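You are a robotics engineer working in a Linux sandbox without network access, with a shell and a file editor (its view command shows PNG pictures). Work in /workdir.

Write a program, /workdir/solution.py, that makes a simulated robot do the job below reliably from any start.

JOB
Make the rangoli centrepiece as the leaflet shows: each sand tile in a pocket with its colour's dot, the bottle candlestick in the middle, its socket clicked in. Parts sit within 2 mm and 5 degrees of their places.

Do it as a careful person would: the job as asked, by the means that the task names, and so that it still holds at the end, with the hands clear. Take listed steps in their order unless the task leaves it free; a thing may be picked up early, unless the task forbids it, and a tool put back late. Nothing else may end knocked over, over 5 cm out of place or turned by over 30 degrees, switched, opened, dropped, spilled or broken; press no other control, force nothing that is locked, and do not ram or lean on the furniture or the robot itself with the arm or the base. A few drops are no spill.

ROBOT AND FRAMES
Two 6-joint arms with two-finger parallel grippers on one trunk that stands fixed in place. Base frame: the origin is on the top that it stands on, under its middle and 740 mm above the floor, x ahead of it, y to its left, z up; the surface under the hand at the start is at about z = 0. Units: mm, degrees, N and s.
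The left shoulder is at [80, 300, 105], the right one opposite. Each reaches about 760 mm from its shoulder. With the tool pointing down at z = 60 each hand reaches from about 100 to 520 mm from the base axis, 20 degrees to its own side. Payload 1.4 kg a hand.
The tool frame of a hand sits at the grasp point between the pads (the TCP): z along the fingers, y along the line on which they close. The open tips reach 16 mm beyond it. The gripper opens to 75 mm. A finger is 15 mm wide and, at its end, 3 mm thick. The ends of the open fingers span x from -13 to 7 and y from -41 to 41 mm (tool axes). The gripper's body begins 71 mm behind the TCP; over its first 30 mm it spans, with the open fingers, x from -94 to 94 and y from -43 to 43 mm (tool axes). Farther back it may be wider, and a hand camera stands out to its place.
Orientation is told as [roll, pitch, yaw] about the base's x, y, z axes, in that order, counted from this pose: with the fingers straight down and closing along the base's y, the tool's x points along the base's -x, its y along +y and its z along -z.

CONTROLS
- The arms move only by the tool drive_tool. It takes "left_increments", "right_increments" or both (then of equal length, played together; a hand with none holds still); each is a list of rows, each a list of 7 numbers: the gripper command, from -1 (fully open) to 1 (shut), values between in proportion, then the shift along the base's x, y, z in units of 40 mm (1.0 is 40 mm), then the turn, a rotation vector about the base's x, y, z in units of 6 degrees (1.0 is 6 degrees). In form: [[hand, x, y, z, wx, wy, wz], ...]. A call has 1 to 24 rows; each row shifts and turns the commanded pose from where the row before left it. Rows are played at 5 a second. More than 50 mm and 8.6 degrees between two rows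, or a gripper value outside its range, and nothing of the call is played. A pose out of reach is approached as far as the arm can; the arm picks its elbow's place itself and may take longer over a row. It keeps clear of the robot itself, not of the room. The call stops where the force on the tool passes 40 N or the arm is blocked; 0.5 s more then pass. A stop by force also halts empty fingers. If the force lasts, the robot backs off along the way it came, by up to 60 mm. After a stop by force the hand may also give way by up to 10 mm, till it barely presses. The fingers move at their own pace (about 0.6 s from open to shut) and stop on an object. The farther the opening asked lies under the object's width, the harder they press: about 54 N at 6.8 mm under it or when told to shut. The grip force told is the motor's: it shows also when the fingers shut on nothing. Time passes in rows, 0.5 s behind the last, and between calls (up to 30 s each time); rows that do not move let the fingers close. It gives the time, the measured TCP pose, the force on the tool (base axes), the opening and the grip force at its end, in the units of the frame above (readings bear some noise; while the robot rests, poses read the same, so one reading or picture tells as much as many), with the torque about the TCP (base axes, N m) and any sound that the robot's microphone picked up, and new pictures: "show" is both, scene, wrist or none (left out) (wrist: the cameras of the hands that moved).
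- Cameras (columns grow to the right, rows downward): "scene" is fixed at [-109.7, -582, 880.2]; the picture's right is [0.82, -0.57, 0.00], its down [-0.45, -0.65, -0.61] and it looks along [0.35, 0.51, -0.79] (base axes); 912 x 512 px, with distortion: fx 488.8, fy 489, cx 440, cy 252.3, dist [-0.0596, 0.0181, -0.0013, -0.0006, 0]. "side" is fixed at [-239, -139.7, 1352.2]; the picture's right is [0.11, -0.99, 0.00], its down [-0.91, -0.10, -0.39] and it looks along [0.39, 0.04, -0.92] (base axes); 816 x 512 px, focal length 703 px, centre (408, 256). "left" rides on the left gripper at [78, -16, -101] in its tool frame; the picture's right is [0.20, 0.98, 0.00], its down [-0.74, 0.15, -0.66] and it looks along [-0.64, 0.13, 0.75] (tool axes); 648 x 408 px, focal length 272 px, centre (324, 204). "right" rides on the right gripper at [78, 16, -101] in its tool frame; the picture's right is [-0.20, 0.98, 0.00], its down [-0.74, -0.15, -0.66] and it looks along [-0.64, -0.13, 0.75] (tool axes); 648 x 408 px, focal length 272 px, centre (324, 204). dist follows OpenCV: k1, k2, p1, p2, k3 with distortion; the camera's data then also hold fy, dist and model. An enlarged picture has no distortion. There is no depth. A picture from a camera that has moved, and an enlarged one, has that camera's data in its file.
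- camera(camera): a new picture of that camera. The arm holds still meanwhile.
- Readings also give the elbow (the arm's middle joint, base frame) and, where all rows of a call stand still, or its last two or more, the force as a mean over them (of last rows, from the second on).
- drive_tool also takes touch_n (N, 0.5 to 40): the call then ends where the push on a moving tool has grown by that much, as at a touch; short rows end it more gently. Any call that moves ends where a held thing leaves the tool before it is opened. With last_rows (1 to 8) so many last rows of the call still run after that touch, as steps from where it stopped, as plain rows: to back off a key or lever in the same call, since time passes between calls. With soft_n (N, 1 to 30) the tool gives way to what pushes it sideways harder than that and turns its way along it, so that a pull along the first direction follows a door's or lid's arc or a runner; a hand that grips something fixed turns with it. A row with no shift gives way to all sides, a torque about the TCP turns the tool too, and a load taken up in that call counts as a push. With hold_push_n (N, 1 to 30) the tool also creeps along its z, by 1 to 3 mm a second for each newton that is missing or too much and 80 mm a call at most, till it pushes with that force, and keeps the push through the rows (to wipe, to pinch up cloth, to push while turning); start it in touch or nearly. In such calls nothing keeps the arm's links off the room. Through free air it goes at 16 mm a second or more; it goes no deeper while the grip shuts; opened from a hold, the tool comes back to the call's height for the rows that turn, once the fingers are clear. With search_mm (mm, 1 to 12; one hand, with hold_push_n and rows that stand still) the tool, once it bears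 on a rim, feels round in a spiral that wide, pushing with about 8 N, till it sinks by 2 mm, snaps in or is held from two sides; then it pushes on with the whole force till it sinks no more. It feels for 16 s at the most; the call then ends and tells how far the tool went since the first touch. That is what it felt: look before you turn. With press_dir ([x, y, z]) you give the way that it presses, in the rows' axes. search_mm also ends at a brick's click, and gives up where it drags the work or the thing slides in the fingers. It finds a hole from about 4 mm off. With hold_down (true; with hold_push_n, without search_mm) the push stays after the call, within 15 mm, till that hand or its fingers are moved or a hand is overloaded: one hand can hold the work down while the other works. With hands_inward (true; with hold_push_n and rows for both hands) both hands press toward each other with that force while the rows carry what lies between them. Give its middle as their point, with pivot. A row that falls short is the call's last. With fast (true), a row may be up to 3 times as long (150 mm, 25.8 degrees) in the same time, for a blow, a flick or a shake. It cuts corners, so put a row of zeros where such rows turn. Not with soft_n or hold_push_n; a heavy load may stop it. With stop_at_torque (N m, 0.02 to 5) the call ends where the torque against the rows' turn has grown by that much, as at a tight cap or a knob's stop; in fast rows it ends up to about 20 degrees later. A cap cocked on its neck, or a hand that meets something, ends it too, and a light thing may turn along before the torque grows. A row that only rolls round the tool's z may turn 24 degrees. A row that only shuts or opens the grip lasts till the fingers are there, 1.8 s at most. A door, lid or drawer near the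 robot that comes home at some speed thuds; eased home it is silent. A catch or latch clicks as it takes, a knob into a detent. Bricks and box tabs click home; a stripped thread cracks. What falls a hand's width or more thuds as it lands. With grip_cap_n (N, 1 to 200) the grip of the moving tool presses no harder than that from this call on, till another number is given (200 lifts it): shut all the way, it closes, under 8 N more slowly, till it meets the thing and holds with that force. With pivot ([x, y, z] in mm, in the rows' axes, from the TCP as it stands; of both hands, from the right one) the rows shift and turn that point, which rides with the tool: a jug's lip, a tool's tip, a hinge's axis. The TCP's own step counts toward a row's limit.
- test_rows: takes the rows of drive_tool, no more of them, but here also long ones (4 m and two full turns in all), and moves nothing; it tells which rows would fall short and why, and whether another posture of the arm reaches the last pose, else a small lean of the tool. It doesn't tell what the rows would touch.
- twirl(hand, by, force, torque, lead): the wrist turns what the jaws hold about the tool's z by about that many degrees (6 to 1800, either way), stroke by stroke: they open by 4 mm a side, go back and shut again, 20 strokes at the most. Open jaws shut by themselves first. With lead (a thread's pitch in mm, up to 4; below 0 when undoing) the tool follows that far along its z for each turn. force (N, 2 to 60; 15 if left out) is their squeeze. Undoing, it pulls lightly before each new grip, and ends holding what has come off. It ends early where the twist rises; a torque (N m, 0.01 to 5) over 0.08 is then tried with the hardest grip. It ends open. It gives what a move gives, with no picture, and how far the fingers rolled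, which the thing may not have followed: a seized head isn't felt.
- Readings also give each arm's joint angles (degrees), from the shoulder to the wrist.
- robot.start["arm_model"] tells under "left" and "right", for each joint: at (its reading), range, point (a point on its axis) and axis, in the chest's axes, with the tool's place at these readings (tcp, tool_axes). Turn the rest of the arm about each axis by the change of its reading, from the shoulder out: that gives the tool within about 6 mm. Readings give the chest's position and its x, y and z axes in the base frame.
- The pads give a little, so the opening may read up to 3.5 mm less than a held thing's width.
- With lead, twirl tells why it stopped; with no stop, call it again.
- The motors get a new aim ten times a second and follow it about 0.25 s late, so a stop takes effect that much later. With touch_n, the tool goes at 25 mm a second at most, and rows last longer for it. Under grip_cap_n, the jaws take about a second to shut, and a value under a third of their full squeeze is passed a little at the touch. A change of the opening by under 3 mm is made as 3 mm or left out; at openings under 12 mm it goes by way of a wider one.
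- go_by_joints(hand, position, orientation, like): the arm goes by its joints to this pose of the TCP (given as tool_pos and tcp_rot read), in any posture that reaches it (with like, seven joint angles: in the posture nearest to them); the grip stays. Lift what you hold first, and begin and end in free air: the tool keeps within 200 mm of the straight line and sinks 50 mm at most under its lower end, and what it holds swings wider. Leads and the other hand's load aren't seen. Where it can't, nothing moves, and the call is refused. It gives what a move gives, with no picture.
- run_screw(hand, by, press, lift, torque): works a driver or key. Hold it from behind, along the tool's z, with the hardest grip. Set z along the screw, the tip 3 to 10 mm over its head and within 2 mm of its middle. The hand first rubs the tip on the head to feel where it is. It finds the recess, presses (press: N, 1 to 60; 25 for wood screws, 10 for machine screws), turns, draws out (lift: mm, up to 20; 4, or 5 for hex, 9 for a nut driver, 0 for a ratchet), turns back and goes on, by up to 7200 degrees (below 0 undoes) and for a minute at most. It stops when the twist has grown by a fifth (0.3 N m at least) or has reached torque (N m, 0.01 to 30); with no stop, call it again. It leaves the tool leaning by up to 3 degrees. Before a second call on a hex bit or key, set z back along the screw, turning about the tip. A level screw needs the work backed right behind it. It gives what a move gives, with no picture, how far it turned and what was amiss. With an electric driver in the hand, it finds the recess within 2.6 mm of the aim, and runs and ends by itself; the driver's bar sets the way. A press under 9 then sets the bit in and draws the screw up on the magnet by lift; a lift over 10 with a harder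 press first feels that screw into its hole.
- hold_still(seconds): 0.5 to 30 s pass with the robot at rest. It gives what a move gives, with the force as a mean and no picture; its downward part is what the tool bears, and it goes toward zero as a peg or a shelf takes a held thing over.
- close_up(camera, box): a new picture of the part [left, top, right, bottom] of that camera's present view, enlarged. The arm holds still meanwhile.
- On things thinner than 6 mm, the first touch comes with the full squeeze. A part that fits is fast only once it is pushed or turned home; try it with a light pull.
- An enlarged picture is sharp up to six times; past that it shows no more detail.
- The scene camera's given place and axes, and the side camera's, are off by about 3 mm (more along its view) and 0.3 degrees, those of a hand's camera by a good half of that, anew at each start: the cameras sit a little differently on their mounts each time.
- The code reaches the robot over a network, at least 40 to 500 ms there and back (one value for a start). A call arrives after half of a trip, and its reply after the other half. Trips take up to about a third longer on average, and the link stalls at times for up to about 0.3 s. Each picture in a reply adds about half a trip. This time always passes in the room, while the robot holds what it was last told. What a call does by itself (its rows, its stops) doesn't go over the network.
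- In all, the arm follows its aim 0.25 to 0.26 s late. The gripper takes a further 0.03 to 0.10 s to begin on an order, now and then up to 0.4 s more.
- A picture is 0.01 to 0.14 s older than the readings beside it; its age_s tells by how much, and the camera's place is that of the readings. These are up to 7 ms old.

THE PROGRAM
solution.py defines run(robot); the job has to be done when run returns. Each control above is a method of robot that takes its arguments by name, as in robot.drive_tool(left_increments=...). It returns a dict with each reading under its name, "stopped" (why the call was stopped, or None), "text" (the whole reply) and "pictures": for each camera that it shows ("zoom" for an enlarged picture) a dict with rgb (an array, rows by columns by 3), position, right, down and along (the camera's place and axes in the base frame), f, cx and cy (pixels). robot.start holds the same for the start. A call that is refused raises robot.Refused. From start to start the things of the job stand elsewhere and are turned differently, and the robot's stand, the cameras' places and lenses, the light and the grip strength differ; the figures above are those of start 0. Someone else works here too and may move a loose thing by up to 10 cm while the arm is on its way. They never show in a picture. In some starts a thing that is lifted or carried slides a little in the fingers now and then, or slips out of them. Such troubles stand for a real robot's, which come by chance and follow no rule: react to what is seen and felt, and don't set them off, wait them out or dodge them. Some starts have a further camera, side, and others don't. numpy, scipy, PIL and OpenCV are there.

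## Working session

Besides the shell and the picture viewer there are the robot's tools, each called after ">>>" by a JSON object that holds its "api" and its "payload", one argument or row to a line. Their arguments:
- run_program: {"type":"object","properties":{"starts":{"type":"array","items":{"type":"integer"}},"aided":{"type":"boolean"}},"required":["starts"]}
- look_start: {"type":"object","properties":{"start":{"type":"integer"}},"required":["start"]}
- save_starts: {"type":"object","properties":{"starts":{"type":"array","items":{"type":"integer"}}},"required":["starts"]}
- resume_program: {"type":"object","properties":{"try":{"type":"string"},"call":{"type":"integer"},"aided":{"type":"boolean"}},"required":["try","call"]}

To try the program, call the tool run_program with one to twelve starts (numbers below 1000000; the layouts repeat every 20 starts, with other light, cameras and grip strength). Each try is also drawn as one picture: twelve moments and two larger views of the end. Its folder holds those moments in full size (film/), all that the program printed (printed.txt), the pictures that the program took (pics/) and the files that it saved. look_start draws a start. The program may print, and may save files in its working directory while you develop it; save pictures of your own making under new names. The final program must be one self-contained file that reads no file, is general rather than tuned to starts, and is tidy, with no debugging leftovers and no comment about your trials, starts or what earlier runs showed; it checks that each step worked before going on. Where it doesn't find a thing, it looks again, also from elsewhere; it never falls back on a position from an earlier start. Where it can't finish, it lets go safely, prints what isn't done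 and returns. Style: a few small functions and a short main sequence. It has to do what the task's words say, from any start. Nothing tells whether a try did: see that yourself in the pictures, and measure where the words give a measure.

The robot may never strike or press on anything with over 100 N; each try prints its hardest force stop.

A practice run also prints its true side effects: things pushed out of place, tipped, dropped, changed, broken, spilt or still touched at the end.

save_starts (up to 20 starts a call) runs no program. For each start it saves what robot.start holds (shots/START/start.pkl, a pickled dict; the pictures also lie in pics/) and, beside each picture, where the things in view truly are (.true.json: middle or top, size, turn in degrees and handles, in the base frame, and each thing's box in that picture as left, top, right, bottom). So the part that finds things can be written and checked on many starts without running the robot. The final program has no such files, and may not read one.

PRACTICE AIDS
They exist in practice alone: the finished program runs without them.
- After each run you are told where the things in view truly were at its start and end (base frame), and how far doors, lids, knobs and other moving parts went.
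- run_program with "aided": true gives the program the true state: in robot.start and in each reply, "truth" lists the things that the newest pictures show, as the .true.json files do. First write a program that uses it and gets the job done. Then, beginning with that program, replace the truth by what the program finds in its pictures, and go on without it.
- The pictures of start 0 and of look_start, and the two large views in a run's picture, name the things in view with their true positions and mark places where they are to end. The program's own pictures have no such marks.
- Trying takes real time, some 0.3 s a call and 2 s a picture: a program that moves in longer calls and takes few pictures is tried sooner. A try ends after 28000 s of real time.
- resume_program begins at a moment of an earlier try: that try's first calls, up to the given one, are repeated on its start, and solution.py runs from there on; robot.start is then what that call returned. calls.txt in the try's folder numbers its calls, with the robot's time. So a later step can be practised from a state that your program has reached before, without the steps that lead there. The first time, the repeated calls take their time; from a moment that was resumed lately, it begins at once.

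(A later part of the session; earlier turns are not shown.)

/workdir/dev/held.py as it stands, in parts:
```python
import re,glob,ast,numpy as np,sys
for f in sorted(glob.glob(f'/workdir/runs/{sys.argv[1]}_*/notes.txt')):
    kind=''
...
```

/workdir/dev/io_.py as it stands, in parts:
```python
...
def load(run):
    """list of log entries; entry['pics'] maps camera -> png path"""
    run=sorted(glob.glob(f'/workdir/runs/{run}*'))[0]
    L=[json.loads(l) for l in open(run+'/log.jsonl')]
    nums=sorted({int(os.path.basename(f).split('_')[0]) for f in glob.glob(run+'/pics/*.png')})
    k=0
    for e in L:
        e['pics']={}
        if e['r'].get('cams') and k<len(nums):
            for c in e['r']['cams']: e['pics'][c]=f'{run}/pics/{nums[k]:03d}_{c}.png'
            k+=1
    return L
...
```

>>> {"api": "run_program", "payload": {
  "starts": [3013,3014,3015,3016,3017,3018,3019,3020,3021,3022,3024,3025]
}}

```text
start 3013: the program ran to its end; ended at 1115 s after 539 calls; force stops 0; side effects: none; picture: runs/033_start3013/film.png
truly, at the start (base frame, mm): rangoli slate middle [300.0, -73.0, 10.0], turned -87.0 degrees; red petal tile middle [257.0, 269.0, 15.0], turned -8.0 degrees; yellow petal tile middle [349.0, 211.0, 15.0], turned 172.0 degrees; red petal tile middle [441.0, 269.0, 15.0], turned 9.0 degrees; yellow petal tile middle [257.0, 153.0, 15.0], turned 176.0 degrees; red petal tile middle [349.0, 327.0, 15.0], turned 9.0 degrees; yellow petal tile middle [441.0, 153.0, 15.0], turned -8.0 degrees; blue diamond tile middle [326.0, 127.0, 15.0], turned 154.0 degrees; white diamond tile middle [257.0, 327.0, 15.0], turned 6.0 degrees; blue diamond tile middle [441.0, 211.0, 15.0], turned 6.0 degrees; white diamond tile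 middle [190.0, 247.0, 9.0], turned 45.0 degrees; blue diamond tile middle [349.0, 269.0, 15.0], turned 6.0 degrees; white diamond tile middle [441.0, 327.0, 15.0], turned -4.0 degrees; striped stubby bottle middle [385.0, -275.0, 81.0], turned -90.0 degrees; orange neck ring middle [319.0, -254.0, 12.0], turned 174.0 degrees; drip dish middle [241.0, -305.0, 12.0], turned -150.0 degrees
truly, at the end (base frame, mm): rangoli slate middle [300.0, -73.0, 10.0], turned -87.0 degrees; red petal tile middle [262.0, -14.0, 23.0], turned 123.0 degrees; yellow petal tile middle [231.0, -77.0, 23.0], turned -177.0 degrees; red petal tile middle [269.0, -135.0, 23.0], turned -117.0 degrees; yellow petal tile middle [332.0, -11.0, 23.0], turned 63.0 degrees; red petal tile middle [370.0, -69.0, 23.0], turned 3.0 degrees; yellow petal tile middle [338.0, -132.0, 23.0], turned -57.0 degrees; blue diamond tile middle [305.0, -168.0, 23.0], turned 93.0 degrees; white diamond tile middle [295.0, 22.0, 23.0], turned -87.0 degrees; blue diamond tile middle [380.0, -21.0, 23.0], turned 33.0 degrees; white diamond tile middle [385.0, -116.0, 23.0], turned -27.0 degrees; blue diamond tile middle [216.0, -29.0, 23.0], turned -27.0 degrees; white diamond tile middle [221.0, -125.0, 23.0], turned -147.0 degrees; striped stubby bottle middle [301.0, -73.0, 89.0], turned -39.0 degrees; orange neck ring middle [301.0, -73.0, 128.0], turned 149.0 degrees; drip dish middle [301.0, -73.0, 174.0], turned -71.0 degrees

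start 3014: the program ran to its end; ended at 1176 s after 649 calls; force stops 0; side effects: none; picture: runs/033_start3014/film.png
truly, at the start (base frame, mm): rangoli slate middle [298.0, -108.0, 10.0], turned 9.0 degrees; red petal tile middle [257.0, 219.0, 15.0], turned -8.0 degrees; yellow petal tile middle [349.0, 161.0, 15.0], turned 172.0 degrees; red petal tile middle [409.0, 279.0, 15.0], turned 9.0 degrees; yellow petal tile middle [228.0, 101.0, 15.0], turned -115.0 degrees; red petal tile middle [322.0, 277.0, 15.0], turned -156.0 degrees; yellow petal tile middle [444.0, 86.0, 15.0], turned 152.0 degrees; blue diamond tile middle [349.0, 103.0, 15.0], turned 3.0 degrees; white diamond tile middle [192.0, 228.0, 9.0], turned -82.0 degrees; blue diamond tile middle [413.0, 188.0, 15.0], turned -133.0 degrees; white diamond tile middle [257.0, 161.0, 15.0], turned 3.0 degrees; blue diamond tile middle [326.0, 226.0, 15.0], turned -179.0 degrees; white diamond tile middle [518.0, 201.0, 9.0], turned 68.0 degrees; striped stubby bottle middle [355.0, -351.0, 81.0], turned -88.0 degrees; orange neck ring middle [307.0, -482.0, 12.0], turned -23.0 degrees; drip dish middle [211.0, -447.0, 12.0], turned -134.0 degrees
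truly, at the end (base frame, mm): rangoli slate middle [298.0, -108.0, 10.0], turned 9.0 degrees; red petal tile middle [245.0, -151.0, 23.0], turned -141.0 degrees; yellow petal tile middle [233.0, -83.0, 23.0], turned 160.0 degrees; red petal tile middle [363.0, -132.0, 23.0], turned -21.0 degrees; yellow petal tile middle [309.0, -177.0, 23.0], turned -81.0 degrees; red petal tile middle [287.0, -38.0, 23.0], turned 99.0 degrees; yellow petal tile middle [352.0, -64.0, 23.0], turned 39.0 degrees; blue diamond tile middle [393.0, -92.0, 23.0], turned 10.0 degrees; white diamond tile middle [205.0, -123.0, 23.0], turned -171.0 degrees; blue diamond tile middle [265.0, -196.0, 23.0], turned -111.0 degrees; white diamond tile middle [332.0, -19.0, 23.0], turned -111.0 degrees; blue diamond tile middle [238.0, -34.0, 23.0], turned 129.0 degrees; white diamond tile middle [358.0, -181.0, 23.0], turned -50.0 degrees; striped stubby bottle middle [299.0, -107.0, 89.0], turned -36.0 degrees; orange neck ring middle [300.0, -108.0, 128.0], turned 134.0 degrees; drip dish middle [299.0, -108.0, 174.0], turned -96.0 degrees
Trouble: the white diamond is not where it was
Trouble: the white diamond needs another grasp
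Trouble: the white diamond is not where it was

start 3015: the program ran to its end; ended at 1150 s after 626 calls; force stops 0; side effects: none; picture: runs/033_start3015/film.png
truly, at the start (base frame, mm): rangoli slate middle [290.0, -108.0, 10.0], turned 7.0 degrees; red petal tile middle [257.0, 219.0, 15.0], turned -8.0 degrees; yellow petal tile middle [349.0, 161.0, 15.0], turned 172.0 degrees; red petal tile middle [441.0, 219.0, 15.0], turned 9.0 degrees; yellow petal tile middle [257.0, 103.0, 15.0], turned 176.0 degrees; red petal tile middle [349.0, 277.0, 15.0], turned 9.0 degrees; yellow petal tile middle [472.0, 156.0, 15.0], turned -76.0 degrees; blue diamond tile middle [360.0, 78.0, 15.0], turned 41.0 degrees; white diamond tile middle [257.0, 277.0, 15.0], turned 6.0 degrees; blue diamond tile middle [492.0, 18.0, 9.0], turned 48.0 degrees; white diamond tile middle [193.0, 79.0, 9.0], turned -124.0 degrees; blue diamond tile middle [349.0, 219.0, 15.0], turned 6.0 degrees; white diamond tile middle [441.0, 277.0, 15.0], turned -4.0 degrees; striped stubby bottle middle [352.0, -360.0, 81.0], turned -104.0 degrees; orange neck ring middle [262.0, -361.0, 12.0], turned -127.0 degrees; drip dish middle [251.0, -461.0, 12.0], turned -40.0 degrees
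truly, at the end (base frame, mm): rangoli slate middle [290.0, -108.0, 10.0], turned 7.0 degrees; red petal tile middle [233.0, -150.0, 23.0], turned -143.0 degrees; yellow petal tile middle [226.0, -80.0, 23.0], turned 157.0 degrees; red petal tile middle [354.0, -137.0, 23.0], turned -24.0 degrees; yellow petal tile middle [346.0, -67.0, 23.0], turned 36.0 degrees; red petal tile middle [282.0, -39.0, 23.0], turned 97.0 degrees; yellow petal tile middle [298.0, -178.0, 23.0], turned -84.0 degrees; blue diamond tile middle [252.0, -196.0, 23.0], turned 66.0 degrees; white diamond tile middle [195.0, -119.0, 23.0], turned -174.0 degrees; blue diamond tile middle [385.0, -98.0, 23.0], turned 7.0 degrees; white diamond tile middle [347.0, -185.0, 23.0], turned -54.0 degrees; blue diamond tile middle [233.0, -32.0, 23.0], turned -53.0 degrees; white diamond tile middle [328.0, -22.0, 23.0], turned 66.0 degrees; striped stubby bottle middle [290.0, -109.0, 89.0], turned -51.0 degrees; orange neck ring middle [291.0, -109.0, 128.0], turned -42.0 degrees; drip dish middle [291.0, -109.0, 174.0], turned 72.0 degrees
Trouble: something has been moved

start 3016: the program ran to its end; ended at 1364 s after 660 calls; force stops 0; side effects: none; picture: runs/033_start3016/film.png
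truly, at the start (base frame, mm): rangoli slate middle [325.0, -105.0, 10.0], turned -90.0 degrees; red petal tile middle [257.0, 219.0, 15.0], turned -8.0 degrees; yellow petal tile middle [349.0, 161.0, 15.0], turned 172.0 degrees; red petal tile middle [472.0, 236.0, 15.0], turned -163.0 degrees; yellow petal tile middle [282.0, 103.0, 15.0], turned -176.0 degrees; red petal tile middle [396.0, 285.0, 15.0], turned -153.0 degrees; yellow petal tile middle [441.0, 103.0, 15.0], turned -8.0 degrees; blue diamond tile middle [361.0, 45.0, 9.0], turned 2.0 degrees; white diamond tile middle [257.0, 277.0, 15.0], turned 6.0 degrees; blue diamond tile middle [445.0, 171.0, 15.0], turned -169.0 degrees; white diamond tile middle [381.0, 107.0, 15.0], turned -106.0 degrees; blue diamond tile middle [349.0, 219.0, 15.0], turned 6.0 degrees; white diamond tile middle [484.0, -1.0, 9.0], turned 103.0 degrees; striped stubby bottle middle [350.0, -348.0, 81.0], turned -78.0 degrees; orange neck ring middle [231.0, -367.0, 12.0], turned -78.0 degrees; drip dish middle [239.0, -484.0, 12.0], turned 172.0 degrees
truly, at the end (base frame, mm): rangoli slate middle [325.0, -105.0, 10.0], turned -90.0 degrees; red petal tile middle [290.0, -165.0, 23.0], turned -120.0 degrees; yellow petal tile middle [360.0, -44.0, 23.0], turned 60.0 degrees; red petal tile middle [395.0, -105.0, 23.0], turned 0.0 degrees; yellow petal tile middle [255.0, -105.0, 23.0], turned 180.0 degrees; red petal tile middle [290.0, -44.0, 23.0], turned 120.0 degrees; yellow petal tile middle [360.0, -166.0, 23.0], turned -60.0 degrees; blue diamond tile middle [325.0, -200.0, 23.0], turned -90.0 degrees; white diamond tile middle [325.0, -10.0, 23.0], turned -90.0 degrees; blue diamond tile middle [408.0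, -57.0, 23.0], turned -150.0 degrees; white diamond tile middle [243.0, -152.0, 23.0], turned 30.0 degrees; blue diamond tile middle [243.0, -58.0, 23.0], turned -30.0 degrees; white diamond tile middle [408.0, -153.0, 23.0], turned -29.0 degrees; striped stubby bottle middle [325.0, -105.0, 89.0], turned -33.0 degrees; orange neck ring middle [326.0, -106.0, 128.0], turned 14.0 degrees; drip dish middle [326.0, -106.0, 174.0], turned -159.0 degrees
Trouble: the white diamond does not go into its place

start 3017: the program ran to its end; ended at 1013 s after 513 calls; force stops 0; side effects: none; picture: runs/033_start3017/film.png
truly, at the start (base frame, mm): rangoli slate middle [231.0, 91.0, 10.0], turned 87.0 degrees; red petal tile middle [222.0, 411.0, 15.0], turned -2.0 degrees; yellow petal tile middle [320.0, 363.0, 15.0], turned 178.0 degrees; red petal tile middle [405.0, 430.0, 15.0], turned 15.0 degrees; yellow petal tile middle [234.0, 296.0, 15.0], turned -178.0 degrees; red petal tile middle [308.0, 478.0, 15.0], turned 15.0 degrees; yellow petal tile middle [417.0, 314.0, 15.0], turned -2.0 degrees; blue diamond tile middle [325.0, 305.0, 15.0], turned 9.0 degrees; white diamond tile middle [207.0, 472.0, 15.0], turned -23.0 degrees; blue diamond tile middle [411.0, 372.0, 15.0], turned 12.0 degrees; white diamond tile middle [228.0, 354.0, 15.0], turned 9.0 degrees; blue diamond tile middle [314.0, 421.0, 15.0], turned 12.0 degrees; white diamond tile middle [489.0, 206.0, 9.0], turned -93.0 degrees; striped stubby bottle middle [311.0, -134.0, 81.0], turned -87.0 degrees; orange neck ring middle [470.0, -192.0, 6.0], turned 77.0 degrees; drip dish middle [197.0, -255.0, 12.0], turned -87.0 degrees
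truly, at the end (base frame, mm): rangoli slate middle [231.0, 92.0, 10.0], turned 87.0 degrees; red petal tile middle [270.0, 150.0, 23.0], turned 57.0 degrees; yellow petal tile middle [193.0, 33.0, 23.0], turned -122.0 degrees; red petal tile middle [162.0, 95.0, 23.0], turned 177.0 degrees; yellow petal tile middle [199.0, 154.0, 23.0], turned 117.0 degrees; red petal tile middle [263.0, 30.0, 23.0], turned -63.0 degrees; yellow petal tile middle [301.0, 88.0, 23.0], turned -3.0 degrees; blue diamond tile middle [311.0, 40.0, 23.0], turned -33.0 degrees; white diamond tile middle [151.0, 144.0, 23.0], turned 147.0 degrees; blue diamond tile middle [146.0, 49.0, 23.0], turned -153.0 degrees; white diamond tile middle [316.0, 135.0, 23.0], turned 28.0 degrees; blue diamond tile middle [236.0, 186.0, 23.0], turned -92.0 degrees; white diamond tile middle [226.0, -4.0, 23.0], turned -93.0 degrees; striped stubby bottle middle [231.0, 92.0, 89.0], turned -47.0 degrees; orange neck ring middle [232.0, 92.0, 128.0], turned 133.0 degrees; drip dish middle [231.0, 93.0, 174.0], turned 44.0 degrees

start 3018: the program ran to its end; ended at 1123 s after 587 calls; force stops 0; side effects: none; picture: runs/033_start3018/film.png
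truly, at the start (base frame, mm): rangoli slate middle [236.0, -20.0, 10.0], turned 0.0 degrees; red petal tile middle [257.0, 319.0, 15.0], turned -8.0 degrees; yellow petal tile middle [349.0, 261.0, 15.0], turned 172.0 degrees; red petal tile middle [441.0, 319.0, 15.0], turned 9.0 degrees; yellow petal tile middle [258.0, 183.0, 15.0], turned 159.0 degrees; red petal tile middle [349.0, 377.0, 15.0], turned 9.0 degrees; yellow petal tile middle [441.0, 203.0, 15.0], turned -8.0 degrees; blue diamond tile middle [358.0, 190.0, 15.0], turned -112.0 degrees; white diamond tile middle [257.0, 377.0, 15.0], turned 6.0 degrees; blue diamond tile middle [441.0, 261.0, 15.0], turned 6.0 degrees; white diamond tile middle [192.0, 156.0, 9.0], turned 107.0 degrees; blue diamond tile middle [349.0, 319.0, 15.0], turned 6.0 degrees; white diamond tile middle [422.0, 376.0, 15.0], turned 176.0 degrees; striped stubby bottle middle [365.0, -251.0, 81.0], turned -101.0 degrees; orange neck ring middle [495.0, -343.0, 6.0], turned 171.0 degrees; drip dish middle [224.0, -272.0, 12.0], turned 58.0 degrees
truly, at the end (base frame, mm): rangoli slate middle [236.0, -20.0, 10.0], turned 0.0 degrees; red petal tile middle [297.0, -56.0, 23.0], turned -30.0 degrees; yellow petal tile middle [297.0, 15.0, 23.0], turned 30.0 degrees; red petal tile middle [237.0, 50.0, 23.0], turned 90.0 degrees; yellow petal tile middle [176.0, 15.0, 23.0], turned 150.0 degrees; red petal tile middle [176.0, -54.0, 23.0], turned -150.0 degrees; yellow petal tile middle [236.0, -90.0, 23.0], turned -90.0 degrees; blue diamond tile middle [188.0, -102.0, 23.0], turned -120.0 degrees; white diamond tile middle [285.0, 62.0, 23.0], turned 59.0 degrees; blue diamond tile middle [331.0, -21.0, 23.0], turned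 0.0 degrees; white diamond tile middle [283.0, -102.0, 23.0], turned 120.0 degrees; blue diamond tile middle [189.0, 63.0, 23.0], turned -60.0 degrees; white diamond tile middle [142.0, -20.0, 23.0], turned 180.0 degrees; striped stubby bottle middle [236.0, -20.0, 89.0], turned -56.0 degrees; orange neck ring middle [236.0, -20.0, 128.0], turned -129.0 degrees; drip dish middle [237.0, -20.0, 174.0], turned 163.0 degrees

start 3019: the program ran to its end; ended at 1078 s after 589 calls; force stops 0; side effects: none; picture: runs/033_start3019/film.png
truly, at the start (base frame, mm): rangoli slate middle [314.0, 1.0, 10.0], turned -93.0 degrees; red petal tile middle [275.0, 326.0, 15.0], turned -137.0 degrees; yellow petal tile middle [353.0, 269.0, 15.0], turned 172.0 degrees; red petal tile middle [374.0, 215.0, 15.0], turned -7.0 degrees; yellow petal tile middle [262.0, 211.0, 15.0], turned 176.0 degrees; red petal tile middle [360.0, 378.0, 15.0], turned -161.0 degrees; yellow petal tile middle [446.0, 211.0, 15.0], turned -8.0 degrees; blue diamond tile middle [493.0, 117.0, 9.0], turned 96.0 degrees; white diamond tile middle [190.0, 356.0, 9.0], turned -118.0 degrees; blue diamond tile middle [445.0, 269.0, 15.0], turned 6.0 degrees; white diamond tile middle [261.0, 269.0, 15.0], turned 3.0 degrees; blue diamond tile middle [193.0, 222.0, 9.0], turned 92.0 degrees; white diamond tile middle [437.0, 393.0, 15.0], turned 161.0 degrees; striped stubby bottle middle [370.0, -245.0, 81.0], turned -104.0 degrees; orange neck ring middle [487.0, -265.0, 6.0], turned -3.0 degrees; drip dish middle [215.0, -278.0, 12.0], turned 41.0 degrees
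truly, at the end (base frame, mm): rangoli slate middle [314.0, 1.0, 10.0], turned -93.0 degrees; red petal tile middle [275.0, -57.0, 23.0], turned -123.0 degrees; yellow petal tile middle [244.0, 5.0, 23.0], turned 177.0 degrees; red petal tile middle [384.0, -3.0, 23.0], turned -3.0 degrees; yellow petal tile middle [352.0, 59.0, 23.0], turned 57.0 degrees; red petal tile middle [282.0, 64.0, 23.0], turned 117.0 degrees; yellow petal tile middle [345.0, -61.0, 23.0], turned -64.0 degrees; blue diamond tile middle [308.0, -94.0, 23.0], turned 87.0 degrees; white diamond tile middle [393.0, -51.0, 23.0], turned 147.0 degrees; blue diamond tile middle [234.0, 54.0, 23.0], turned -33.0 degrees; white diamond tile middle [319.0, 96.0, 23.0], turned 86.0 degrees; blue diamond tile middle [398.0, 44.0, 23.0], turned -153.0 degrees; white diamond tile middle [229.0, -41.0, 23.0], turned 27.0 degrees; striped stubby bottle middle [314.0, 1.0, 89.0], turned -63.0 degrees; orange neck ring middle [314.0, 1.0, 128.0], turned 52.0 degrees; drip dish middle [315.0, 1.0, 174.0], turned 127.0 degrees
Trouble: something has been moved
Trouble: the blue diamond is not where it was

start 3020: the program ran to its end; ended at 985 s after 572 calls; force stops 0; side effects: none; picture: runs/033_start3020/film.png
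truly, at the start (base frame, mm): rangoli slate middle [241.0, -96.0, 10.0], turned 93.0 degrees; red petal tile middle [257.0, 219.0, 15.0], turned -8.0 degrees; yellow petal tile middle [336.0, 154.0, 15.0], turned 28.0 degrees; red petal tile middle [441.0, 219.0, 15.0], turned 9.0 degrees; yellow petal tile middle [288.0, 96.0, 15.0], turned -10.0 degrees; red petal tile middle [320.0, 281.0, 15.0], turned -29.0 degrees; yellow petal tile middle [441.0, 103.0, 15.0], turned -8.0 degrees; blue diamond tile middle [362.0, 92.0, 15.0], turned 179.0 degrees; white diamond tile middle [189.0, 199.0, 9.0], turned 113.0 degrees; blue diamond tile middle [441.0, 161.0, 15.0], turned 6.0 degrees; white diamond tile middle [257.0, 161.0, 15.0], turned 3.0 degrees; blue diamond tile middle [179.0, 269.0, 9.0], turned -105.0 degrees; white diamond tile middle [419.0, 271.0, 15.0], turned -8.0 degrees; striped stubby bottle middle [344.0, -362.0, 81.0], turned -106.0 degrees; orange neck ring middle [471.0, -424.0, 6.0], turned -1.0 degrees; drip dish middle [224.0, -480.0, 12.0], turned 138.0 degrees
truly, at the end (base frame, mm): rangoli slate middle [241.0, -96.0, 10.0], turned 93.0 degrees; red petal tile middle [171.0, -100.0, 23.0], turned -177.0 degrees; yellow petal tile middle [311.0, -93.0, 23.0], turned 3.0 degrees; red petal tile middle [280.0, -155.0, 23.0], turned -57.0 degrees; yellow petal tile middle [210.0, -159.0, 23.0], turned -117.0 degrees; red petal tile middle [273.0, -34.0, 23.0], turned 63.0 degrees; yellow petal tile middle [203.0, -38.0, 23.0], turned 123.0 degrees; blue diamond tile middle [162.0, -148.0, 23.0], turned -146.0 degrees; white diamond tile middle [246.0, -191.0, 23.0], turned 93.0 degrees; blue diamond tile middle [236.0, -1.0,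 23.0], turned -87.0 degrees; white diamond tile middle [320.0, -44.0, 23.0], turned 34.0 degrees; blue diamond tile middle [326.0, -139.0, 23.0], turned 153.0 degrees; white diamond tile middle [157.0, -54.0, 23.0], turned -27.0 degrees; striped stubby bottle middle [242.0, -96.0, 89.0], turned -43.0 degrees; orange neck ring middle [242.0, -95.0, 128.0], turned 63.0 degrees; drip dish middle [242.0, -95.0, 174.0], turned -159.0 degrees
Trouble: the white diamond needs another grasp

start 3021: the program ran to its end; ended at 1016 s after 540 calls; force stops 0; side effects: none; picture: runs/033_start3021/film.png
truly, at the start (base frame, mm): rangoli slate middle [244.0, -106.0, 10.0], turned 88.0 degrees; red petal tile middle [180.0, 122.0, 9.0], turned -98.0 degrees; yellow petal tile middle [349.0, 161.0, 15.0], turned 172.0 degrees; red petal tile middle [441.0, 219.0, 15.0], turned 9.0 degrees; yellow petal tile middle [266.0, 115.0, 15.0], turned 127.0 degrees; red petal tile middle [349.0, 277.0, 15.0], turned 9.0 degrees; yellow petal tile middle [412.0, 92.0, 15.0], turned -124.0 degrees; blue diamond tile middle [339.0, 78.0, 15.0], turned -173.0 degrees; white diamond tile middle [257.0, 277.0, 15.0], turned 6.0 degrees; blue diamond tile middle [470.0, 7.0, 9.0], turned 100.0 degrees; white diamond tile middle [194.0, 193.0, 9.0], turned 60.0 degrees; blue diamond tile middle [349.0, 219.0, 15.0], turned 6.0 degrees; white diamond tile middle [441.0, 277.0, 15.0], turned -4.0 degrees; striped stubby bottle middle [497.0, -390.0, 75.0], turned -123.0 degrees; orange neck ring middle [266.0, -357.0, 12.0], turned 23.0 degrees; drip dish middle [230.0, -464.0, 12.0], turned -165.0 degrees
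truly, at the end (base frame, mm): rangoli slate middle [244.0, -106.0, 10.0], turned 88.0 degrees; red petal tile middle [281.0, -47.0, 23.0], turned 58.0 degrees; yellow petal tile middle [211.0, -44.0, 23.0], turned 118.0 degrees; red petal tile middle [277.0, -168.0, 23.0], turned -62.0 degrees; yellow petal tile middle [314.0, -108.0, 23.0], turned -2.0 degrees; red petal tile middle [174.0, -104.0, 23.0], turned 178.0 degrees; yellow petal tile middle [206.0, -166.0, 23.0], turned -122.0 degrees; blue diamond tile middle [324.0, -156.0, 23.0], turned -32.0 degrees; white diamond tile middle [164.0, -55.0, 23.0], turned -32.0 degrees; blue diamond tile middle [160.0, -151.0, 23.0], turned 28.0 degrees; white diamond tile middle [240.0, -201.0, 23.0], turned -92.0 degrees; blue diamond tile middle [247.0, -10.0, 23.0], turned -92.0 degrees; white diamond tile middle [328.0, -61.0, 23.0], turned 27.0 degrees; striped stubby bottle middle [244.0, -105.0, 89.0], turned -66.0 degrees; orange neck ring middle [244.0, -105.0, 128.0], turned 94.0 degrees; drip dish middle [245.0, -105.0, 174.0], turned -123.0 degrees

start 3022: the program ran to its end; ended at 1246 s after 632 calls; force stops 0; side effects: none; picture: runs/033_start3022/film.png
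truly, at the start (base frame, mm): rangoli slate middle [369.0, -57.0, 10.0], turned 85.0 degrees; red petal tile middle [264.0, 263.0, 15.0], turned -8.0 degrees; yellow petal tile middle [356.0, 204.0, 15.0], turned 172.0 degrees; red petal tile middle [448.0, 261.0, 15.0], turned 9.0 degrees; yellow petal tile middle [264.0, 147.0, 15.0], turned 176.0 degrees; red petal tile middle [357.0, 320.0, 15.0], turned 9.0 degrees; yellow petal tile middle [448.0, 145.0, 15.0], turned -8.0 degrees; blue diamond tile middle [194.0, 65.0, 9.0], turned 86.0 degrees; white diamond tile middle [265.0, 321.0, 15.0], turned 6.0 degrees; blue diamond tile middle [448.0, 203.0, 15.0], turned 6.0 degrees; white diamond tile middle [201.0, 177.0, 9.0], turned 119.0 degrees; blue diamond tile middle [356.0, 262.0, 15.0], turned 6.0 degrees; white diamond tile middle [449.0, 319.0, 15.0], turned -4.0 degrees; striped stubby bottle middle [425.0, -287.0, 81.0], turned -90.0 degrees; orange neck ring middle [324.0, -277.0, 12.0], turned -21.0 degrees; drip dish middle [304.0, -401.0, 12.0], turned -90.0 degrees
truly, at the end (base frame, mm): rangoli slate middle [369.0, -57.0, 10.0], turned 85.0 degrees; red petal tile middle [300.0, -51.0, 23.0], turned 175.0 degrees; yellow petal tile middle [339.0, 7.0, 23.0], turned 115.0 degrees; red petal tile middle [399.0, -121.0, 23.0], turned -65.0 degrees; yellow petal tile middle [329.0, -114.0, 23.0], turned -125.0 degrees; red petal tile middle [409.0, 1.0, 23.0], turned 55.0 degrees; yellow petal tile middle [439.0, -63.0, 23.0], turned -5.0 degrees; blue diamond tile middle [283.0, -97.0, 23.0], turned 25.0 degrees; white diamond tile middle [291.0, -2.0, 23.0], turned -36.0 degrees; blue diamond tile middle [447.0, -112.0, 23.0], turned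 -36.0 degrees; white diamond tile middle [361.0, -151.0, 23.0], turned 85.0 degrees; blue diamond tile middle [377.0, 38.0, 23.0], turned 85.0 degrees; white diamond tile middle [455.0, -17.0, 23.0], turned 25.0 degrees; striped stubby bottle middle [369.0, -57.0, 89.0], turned -51.0 degrees; orange neck ring middle [370.0, -57.0, 128.0], turned -26.0 degrees; drip dish middle [370.0, -56.0, 174.0], turned 25.0 degrees
Trouble: the white diamond is not where it was
Trouble: the white diamond cannot be made out in the fingers

start 3024: the program ran to its end; ended at 1195 s after 682 calls; force stops 0; side effects: none; picture: runs/033_start3024/film.png
truly, at the start (base frame, mm): rangoli slate middle [269.0, -104.0, 10.0], turned -86.0 degrees; red petal tile middle [257.0, 214.0, 15.0], turned -4.0 degrees; yellow petal tile middle [353.0, 162.0, 15.0], turned 176.0 degrees; red petal tile middle [441.0, 226.0, 15.0], turned 13.0 degrees; yellow petal tile middle [265.0, 98.0, 15.0], turned 180.0 degrees; red petal tile middle [345.0, 278.0, 15.0], turned 13.0 degrees; yellow petal tile middle [448.0, 110.0, 15.0], turned -4.0 degrees; blue diamond tile middle [357.0, 104.0, 15.0], turned 7.0 degrees; white diamond tile middle [253.0, 272.0, 15.0], turned 10.0 degrees; blue diamond tile middle [515.0, 279.0, 9.0], turned 58.0 degrees; white diamond tile middle [261.0, 156.0, 15.0], turned 7.0 degrees; blue diamond tile middle [349.0, 220.0, 15.0], turned 10.0 degrees; white diamond tile middle [437.0, 284.0, 15.0], turned 0.0 degrees; striped stubby bottle middle [498.0, -389.0, 75.0], turned 41.0 degrees; orange neck ring middle [371.0, -342.0, 12.0], turned 1.0 degrees; drip dish middle [335.0, -439.0, 12.0], turned 38.0 degrees
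truly, at the end (base frame, mm): rangoli slate middle [269.0, -104.0, 10.0], turned -86.0 degrees; red petal tile middle [230.0, -45.0, 23.0], turned 123.0 degrees; yellow petal tile middle [199.0, -109.0, 23.0], turned -176.0 degrees; red petal tile middle [238.0, -166.0, 23.0], turned -116.0 degrees; yellow petal tile middle [300.0, -41.0, 23.0], turned 64.0 degrees; red petal tile middle [339.0, -99.0, 23.0], turned 4.0 degrees; yellow petal tile middle [308.0, -162.0, 23.0], turned -57.0 degrees; blue diamond tile middle [347.0, -51.0, 23.0], turned -146.0 degrees; white diamond tile middle [262.0, -9.0, 23.0], turned -86.0 degrees; blue diamond tile middle [275.0, -198.0, 23.0], turned 94.0 degrees; white diamond tile middle [354.0, -145.0, 23.0], turned -26.0 degrees; blue diamond tile middle [183.0, -61.0, 23.0], turned -26.0 degrees; white diamond tile middle [190.0, -156.0, 23.0], turned -146.0 degrees; striped stubby bottle middle [269.0, -104.0, 89.0], turned 105.0 degrees; orange neck ring middle [269.0, -104.0, 128.0], turned 51.0 degrees; drip dish middle [270.0, -103.0, 174.0], turned 118.0 degrees

start 3025: the program ran to its end; ended at 1306 s after 666 calls; force stops 0; side effects: none; picture: runs/033_start3025/film.png
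truly, at the start (base frame, mm): rangoli slate middle [342.0, -46.0, 10.0], turned -90.0 degrees; red petal tile middle [257.0, 269.0, 15.0], turned -8.0 degrees; yellow petal tile middle [265.0, 332.0, 15.0], turned 83.0 degrees; red petal tile middle [458.0, 308.0, 15.0], turned -54.0 degrees; yellow petal tile middle [257.0, 153.0, 15.0], turned 176.0 degrees; red petal tile middle [363.0, 325.0, 15.0], turned 99.0 degrees; yellow petal tile middle [441.0, 153.0, 15.0], turned -8.0 degrees; blue diamond tile middle [349.0, 153.0, 15.0], turned 3.0 degrees; white diamond tile middle [191.0, 231.0, 9.0], turned -122.0 degrees; blue diamond tile middle [441.0, 211.0, 15.0], turned 6.0 degrees; white diamond tile middle [175.0, 166.0, 9.0], turned -76.0 degrees; blue diamond tile middle [349.0, 269.0, 15.0], turned 6.0 degrees; white diamond tile middle [519.0, 199.0, 9.0], turned 91.0 degrees; striped stubby bottle middle [345.0, -267.0, 81.0], turned -71.0 degrees; orange neck ring middle [228.0, -316.0, 12.0], turned 61.0 degrees; drip dish middle [277.0, -422.0, 12.0], turned 138.0 degrees
truly, at the end (base frame, mm): rangoli slate middle [342.0, -46.0, 10.0], turned -90.0 degrees; red petal tile middle [307.0, -106.0, 23.0], turned -120.0 degrees; yellow petal tile middle [377.0, 15.0, 23.0], turned 60.0 degrees; red petal tile middle [412.0, -46.0, 23.0], turned 0.0 degrees; yellow petal tile middle [272.0, -45.0, 23.0], turned -180.0 degrees; red petal tile middle [306.0, 15.0, 23.0], turned 120.0 degrees; yellow petal tile middle [376.0, -106.0, 23.0], turned -60.0 degrees; blue diamond tile middle [260.0, 2.0, 23.0], turned -29.0 degrees; white diamond tile middle [424.0, -93.0, 23.0], turned 150.0 degrees; blue diamond tile middle [342.0, -140.0, 23.0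], turned -90.0 degrees; white diamond tile middle [259.0, -93.0, 23.0], turned -149.0 degrees; blue diamond tile middle [424.0, 2.0, 23.0], turned 30.0 degrees; white diamond tile middle [342.0, 49.0, 23.0], turned 90.0 degrees; striped stubby bottle middle [342.0, -45.0, 89.0], turned -26.0 degrees; orange neck ring middle [342.0, -45.0, 128.0], turned 151.0 degrees; drip dish middle [342.0, -45.0, 174.0], turned -177.0 degrees
Trouble: something has been moved
Trouble: the white diamond is not where it was
```

```bash
cd /workdir; ls runs/033_start3013 runs/033_start3013/film; tail -3 runs/033_start3013/calls.txt | cut -c1-300; for r in runs/033_*; do echo $r $(grep -ci "snap" $r/calls.txt) $(grep -ci "thud" $r/calls.txt); done; ls runs/033_start3013/pics | tail -14
```

```text
runs/033_start3013:
calls.txt
film
film.png
pics
printed.txt
solution.py

runs/033_start3013/film:
00_0s.png
01_46s.png
02_80s.png
03_122s.png
04_192s.png
05_270s.png
06_350s.png
07_487s.png
08_674s.png
09_876s.png
10_973s.png
11_1115s.png
537 1110.4 s drive_tool
538 1112.6 s drive_tool
539 1114.7 s drive_tool
runs/033_start3013 0 0
runs/033_start3014 0 0
runs/033_start3015 0 0
runs/033_start3016 0 0
runs/033_start3017 0 0
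runs/033_start3018 0 0
runs/033_start3019 0 0
runs/033_start3020 0 0
runs/033_start3021 0 0
runs/033_start3022 0 0
runs/033_start3024 0 0
runs/033_start3025 0 0
563_right.json
563_right.png
564_zoom.json
564_zoom.png
577_right.json
577_right.png
578_zoom.json
578_zoom.png
581_zoom.json
581_zoom.png
586_zoom.json
586_zoom.png
589_zoom.json
589_zoom.png
```

View /workdir/runs/033_start3022/film.png

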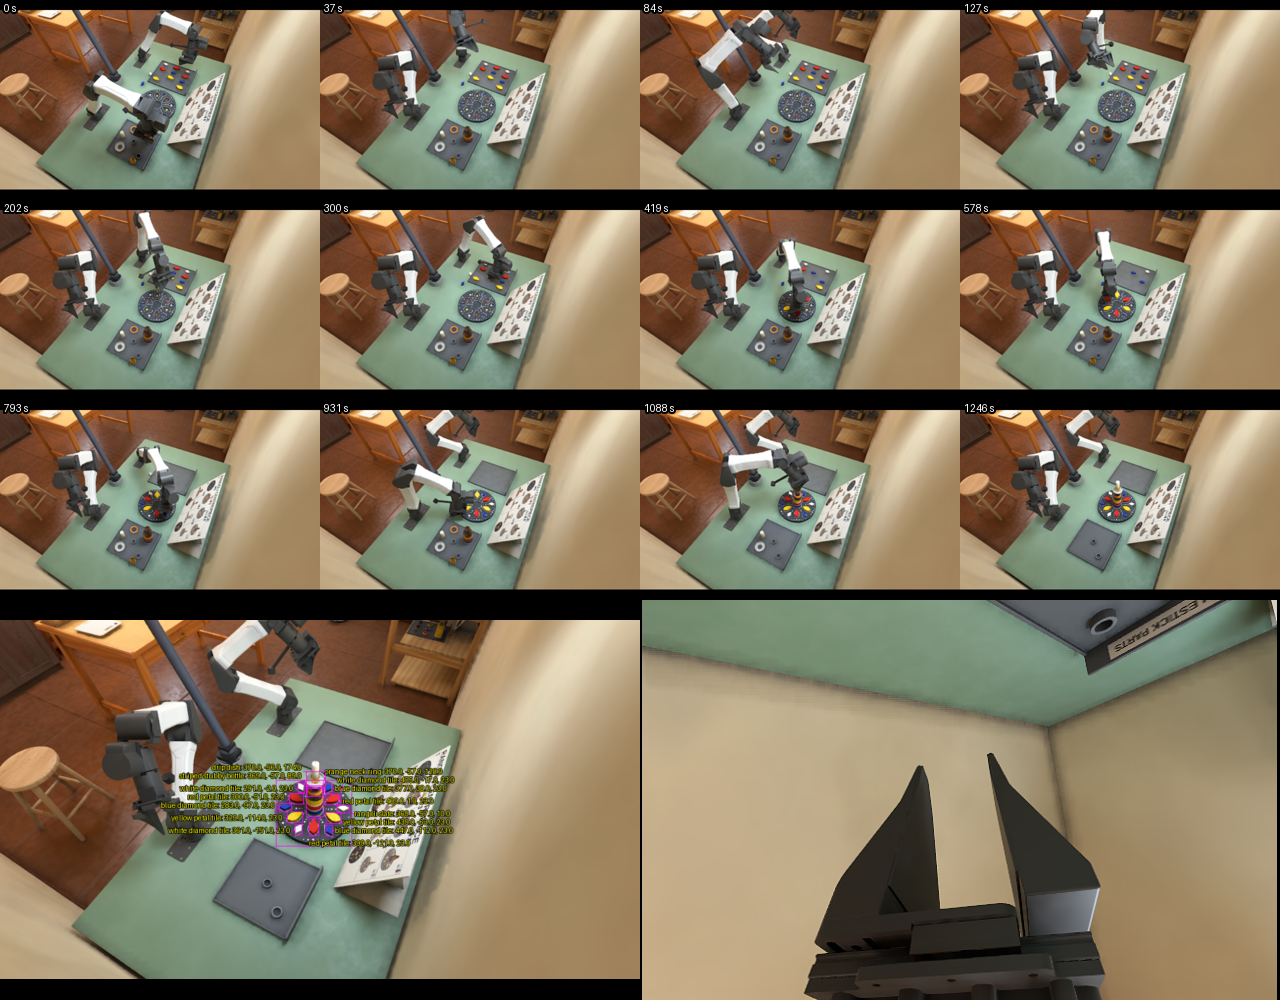

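```bash
cd /workdir; cat > dev/finals.py <<'E'
import glob,sys,os,cv2,numpy as np
ims=[]
for r in sorted(glob.glob(f'/workdir/runs/{sys.argv[1]}_*')):
    z=sorted(glob.glob(r+'/pics/*_zoom.png'),key=lambda f:int(os.path.basename(f).split('_')[0]))
    w=[f for f in sorted(glob.glob(r+'/pics/*.png'),key=lambda f:int(os.path.basename(f).split('_')[0])) if 'zoom' not in f]
    last=cv2.imread(sorted(glob.glob(r+'/film/*.png'))[-1])
    a=cv2.resize(cv2.imread(w[-1]),(400,252),interpolation=cv2.INTER_AREA);b=cv2.resize(cv2.imread(z[-1]),(400,252),interpolation=cv2.INTER_AREA)
    h,W=last.shape[:2];c=last[int(h*.25):int(h*.75),int(W*.33):int(W*.61)];c=cv2.resize(c,(200,252),interpolation=cv2.INTER_CUBIC)
    im=np.hstack([a,b,c]);cv2.putText(im,r.split('start')[-1],(5,20),0,.7,(255,255,0),2);ims.append(im)
while len(ims)%2: ims.append(ims[0]*0)
cv2.imwrite('/workdir/v/a.png',np.vstack([np.hstack(ims[k:k+2]) for k in range(0,len(ims),2)]))
E
python dev/finals.py 033
```

```text
(no output)
```

View /workdir/v/a.png

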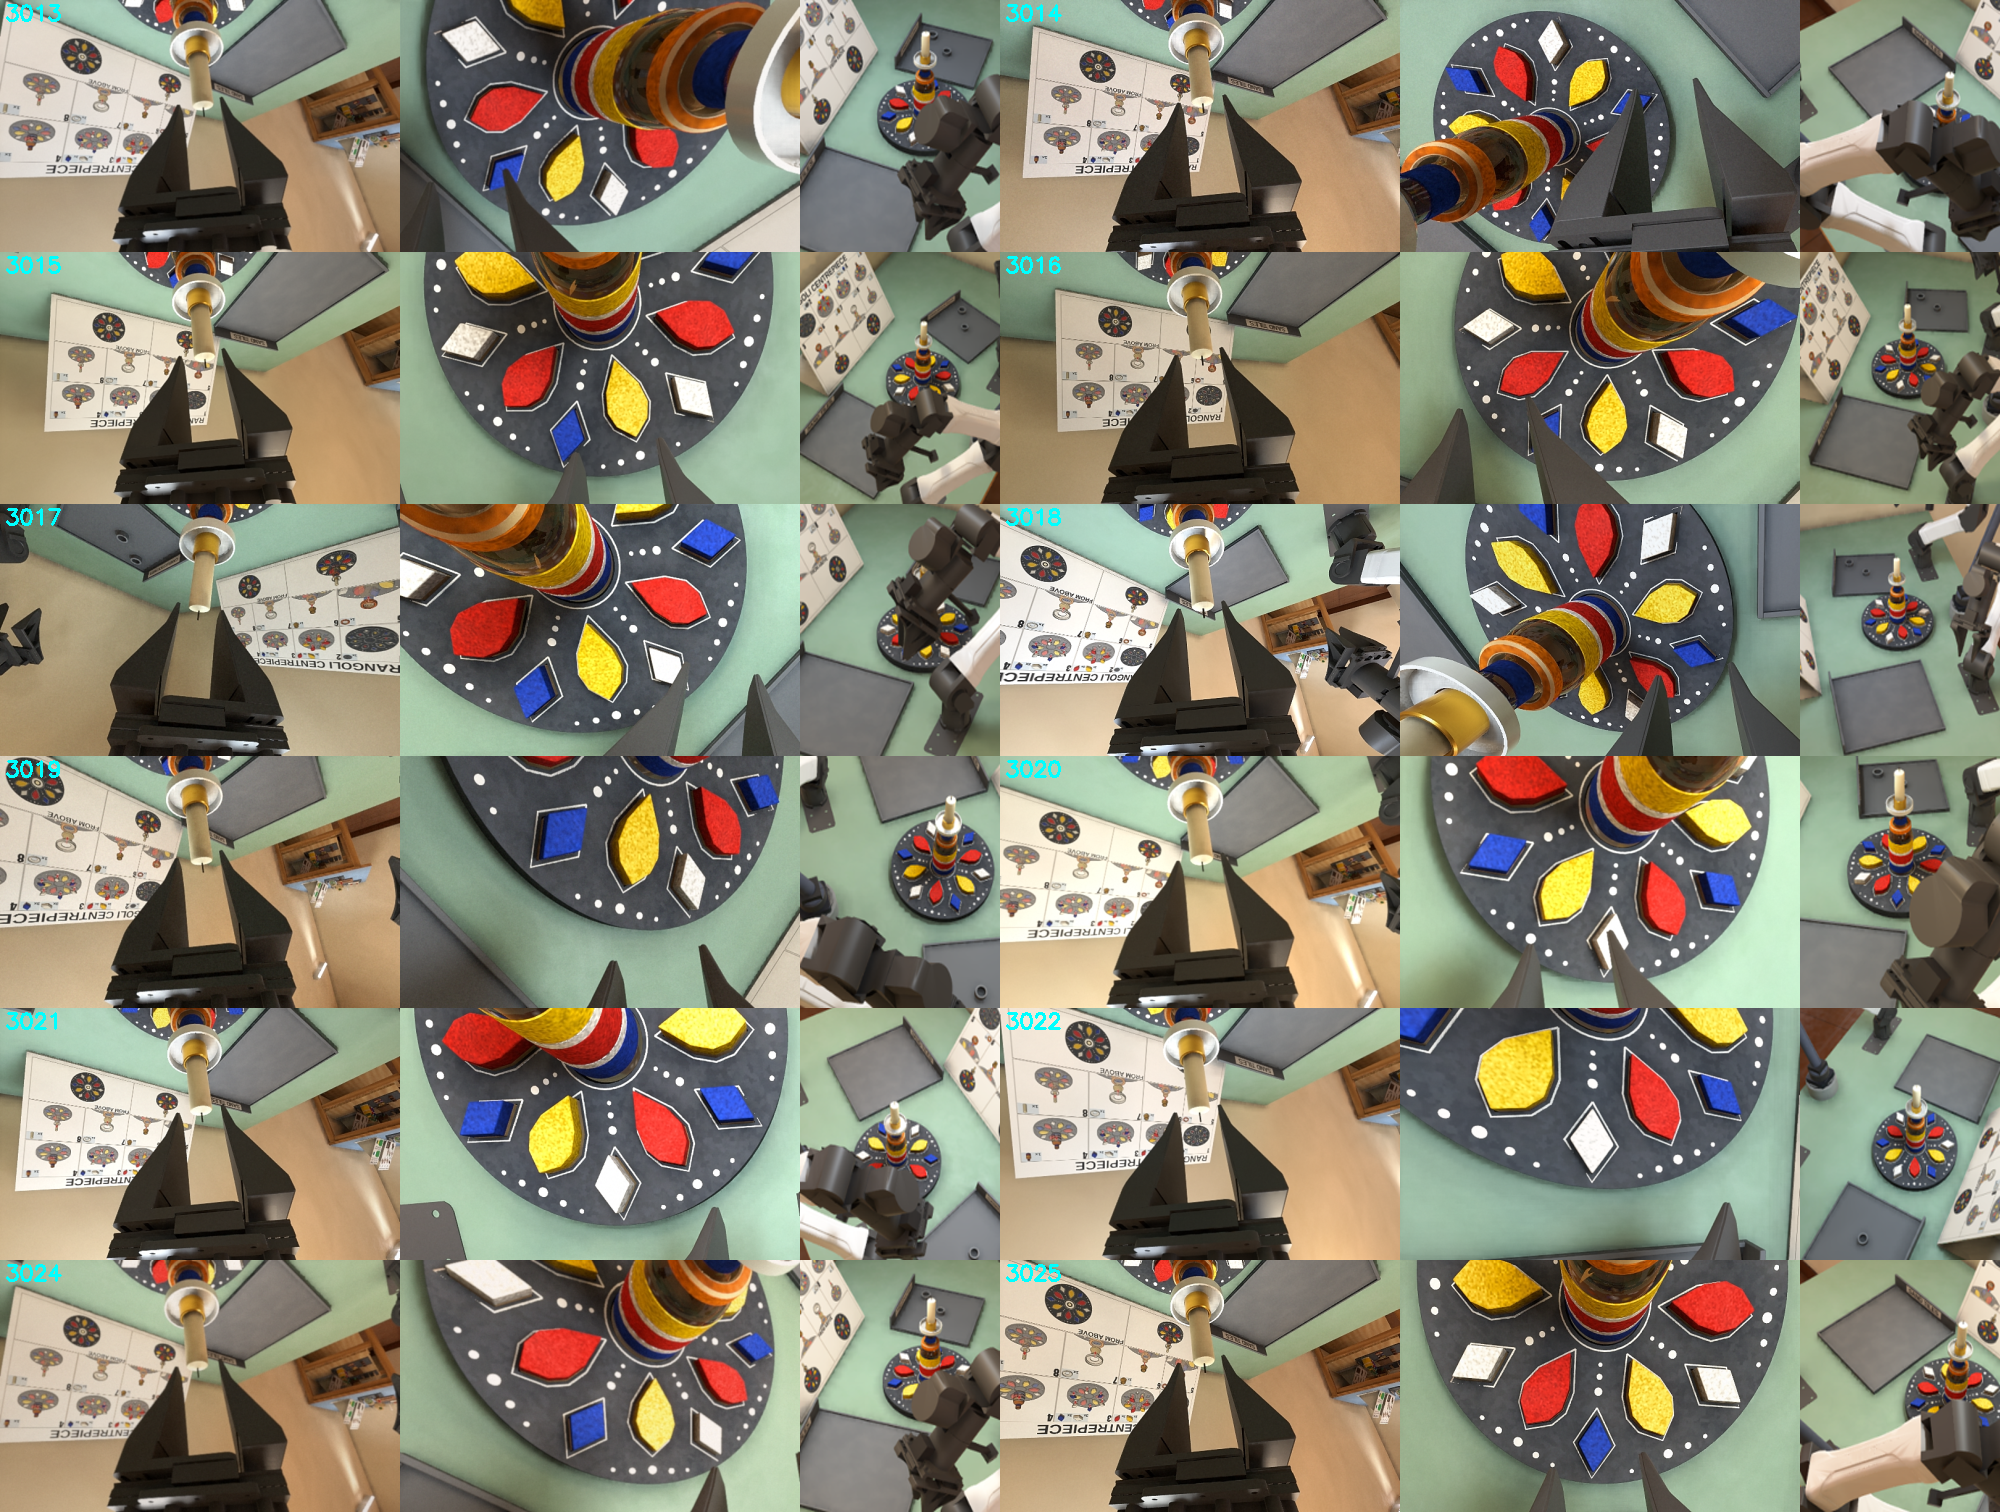

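```bash
cd /workdir; cat > dev/zooms.py <<'E'
import glob,sys,os,cv2,numpy as np
r=sys.argv[1];a,b=int(sys.argv[2]),int(sys.argv[3]);ims=[]
for f in sorted(glob.glob(f'/workdir/runs/{r}/pics/*_zoom.png'),key=lambda f:int(os.path.basename(f).split('_')[0])):
    n=int(os.path.basename(f).split('_')[0])
    if a<=n<=b:
        im=cv2.resize(cv2.imread(f),(240,151),interpolation=cv2.INTER_AREA);cv2.putText(im,str(n),(5,20),0,.6,(255,255,0),2);ims.append(im)
while len(ims)%8: ims.append(ims[0]*0)
cv2.imwrite(f'/workdir/v/{sys.argv[4]}.png',np.vstack([np.hstack(ims[k:k+8]) for k in range(0,len(ims),8)]))
E
python dev/zooms.py 033_start3022 280 560 a; python dev/zooms.py 033_start3016 280 600 b
```

```text
(no output)
```

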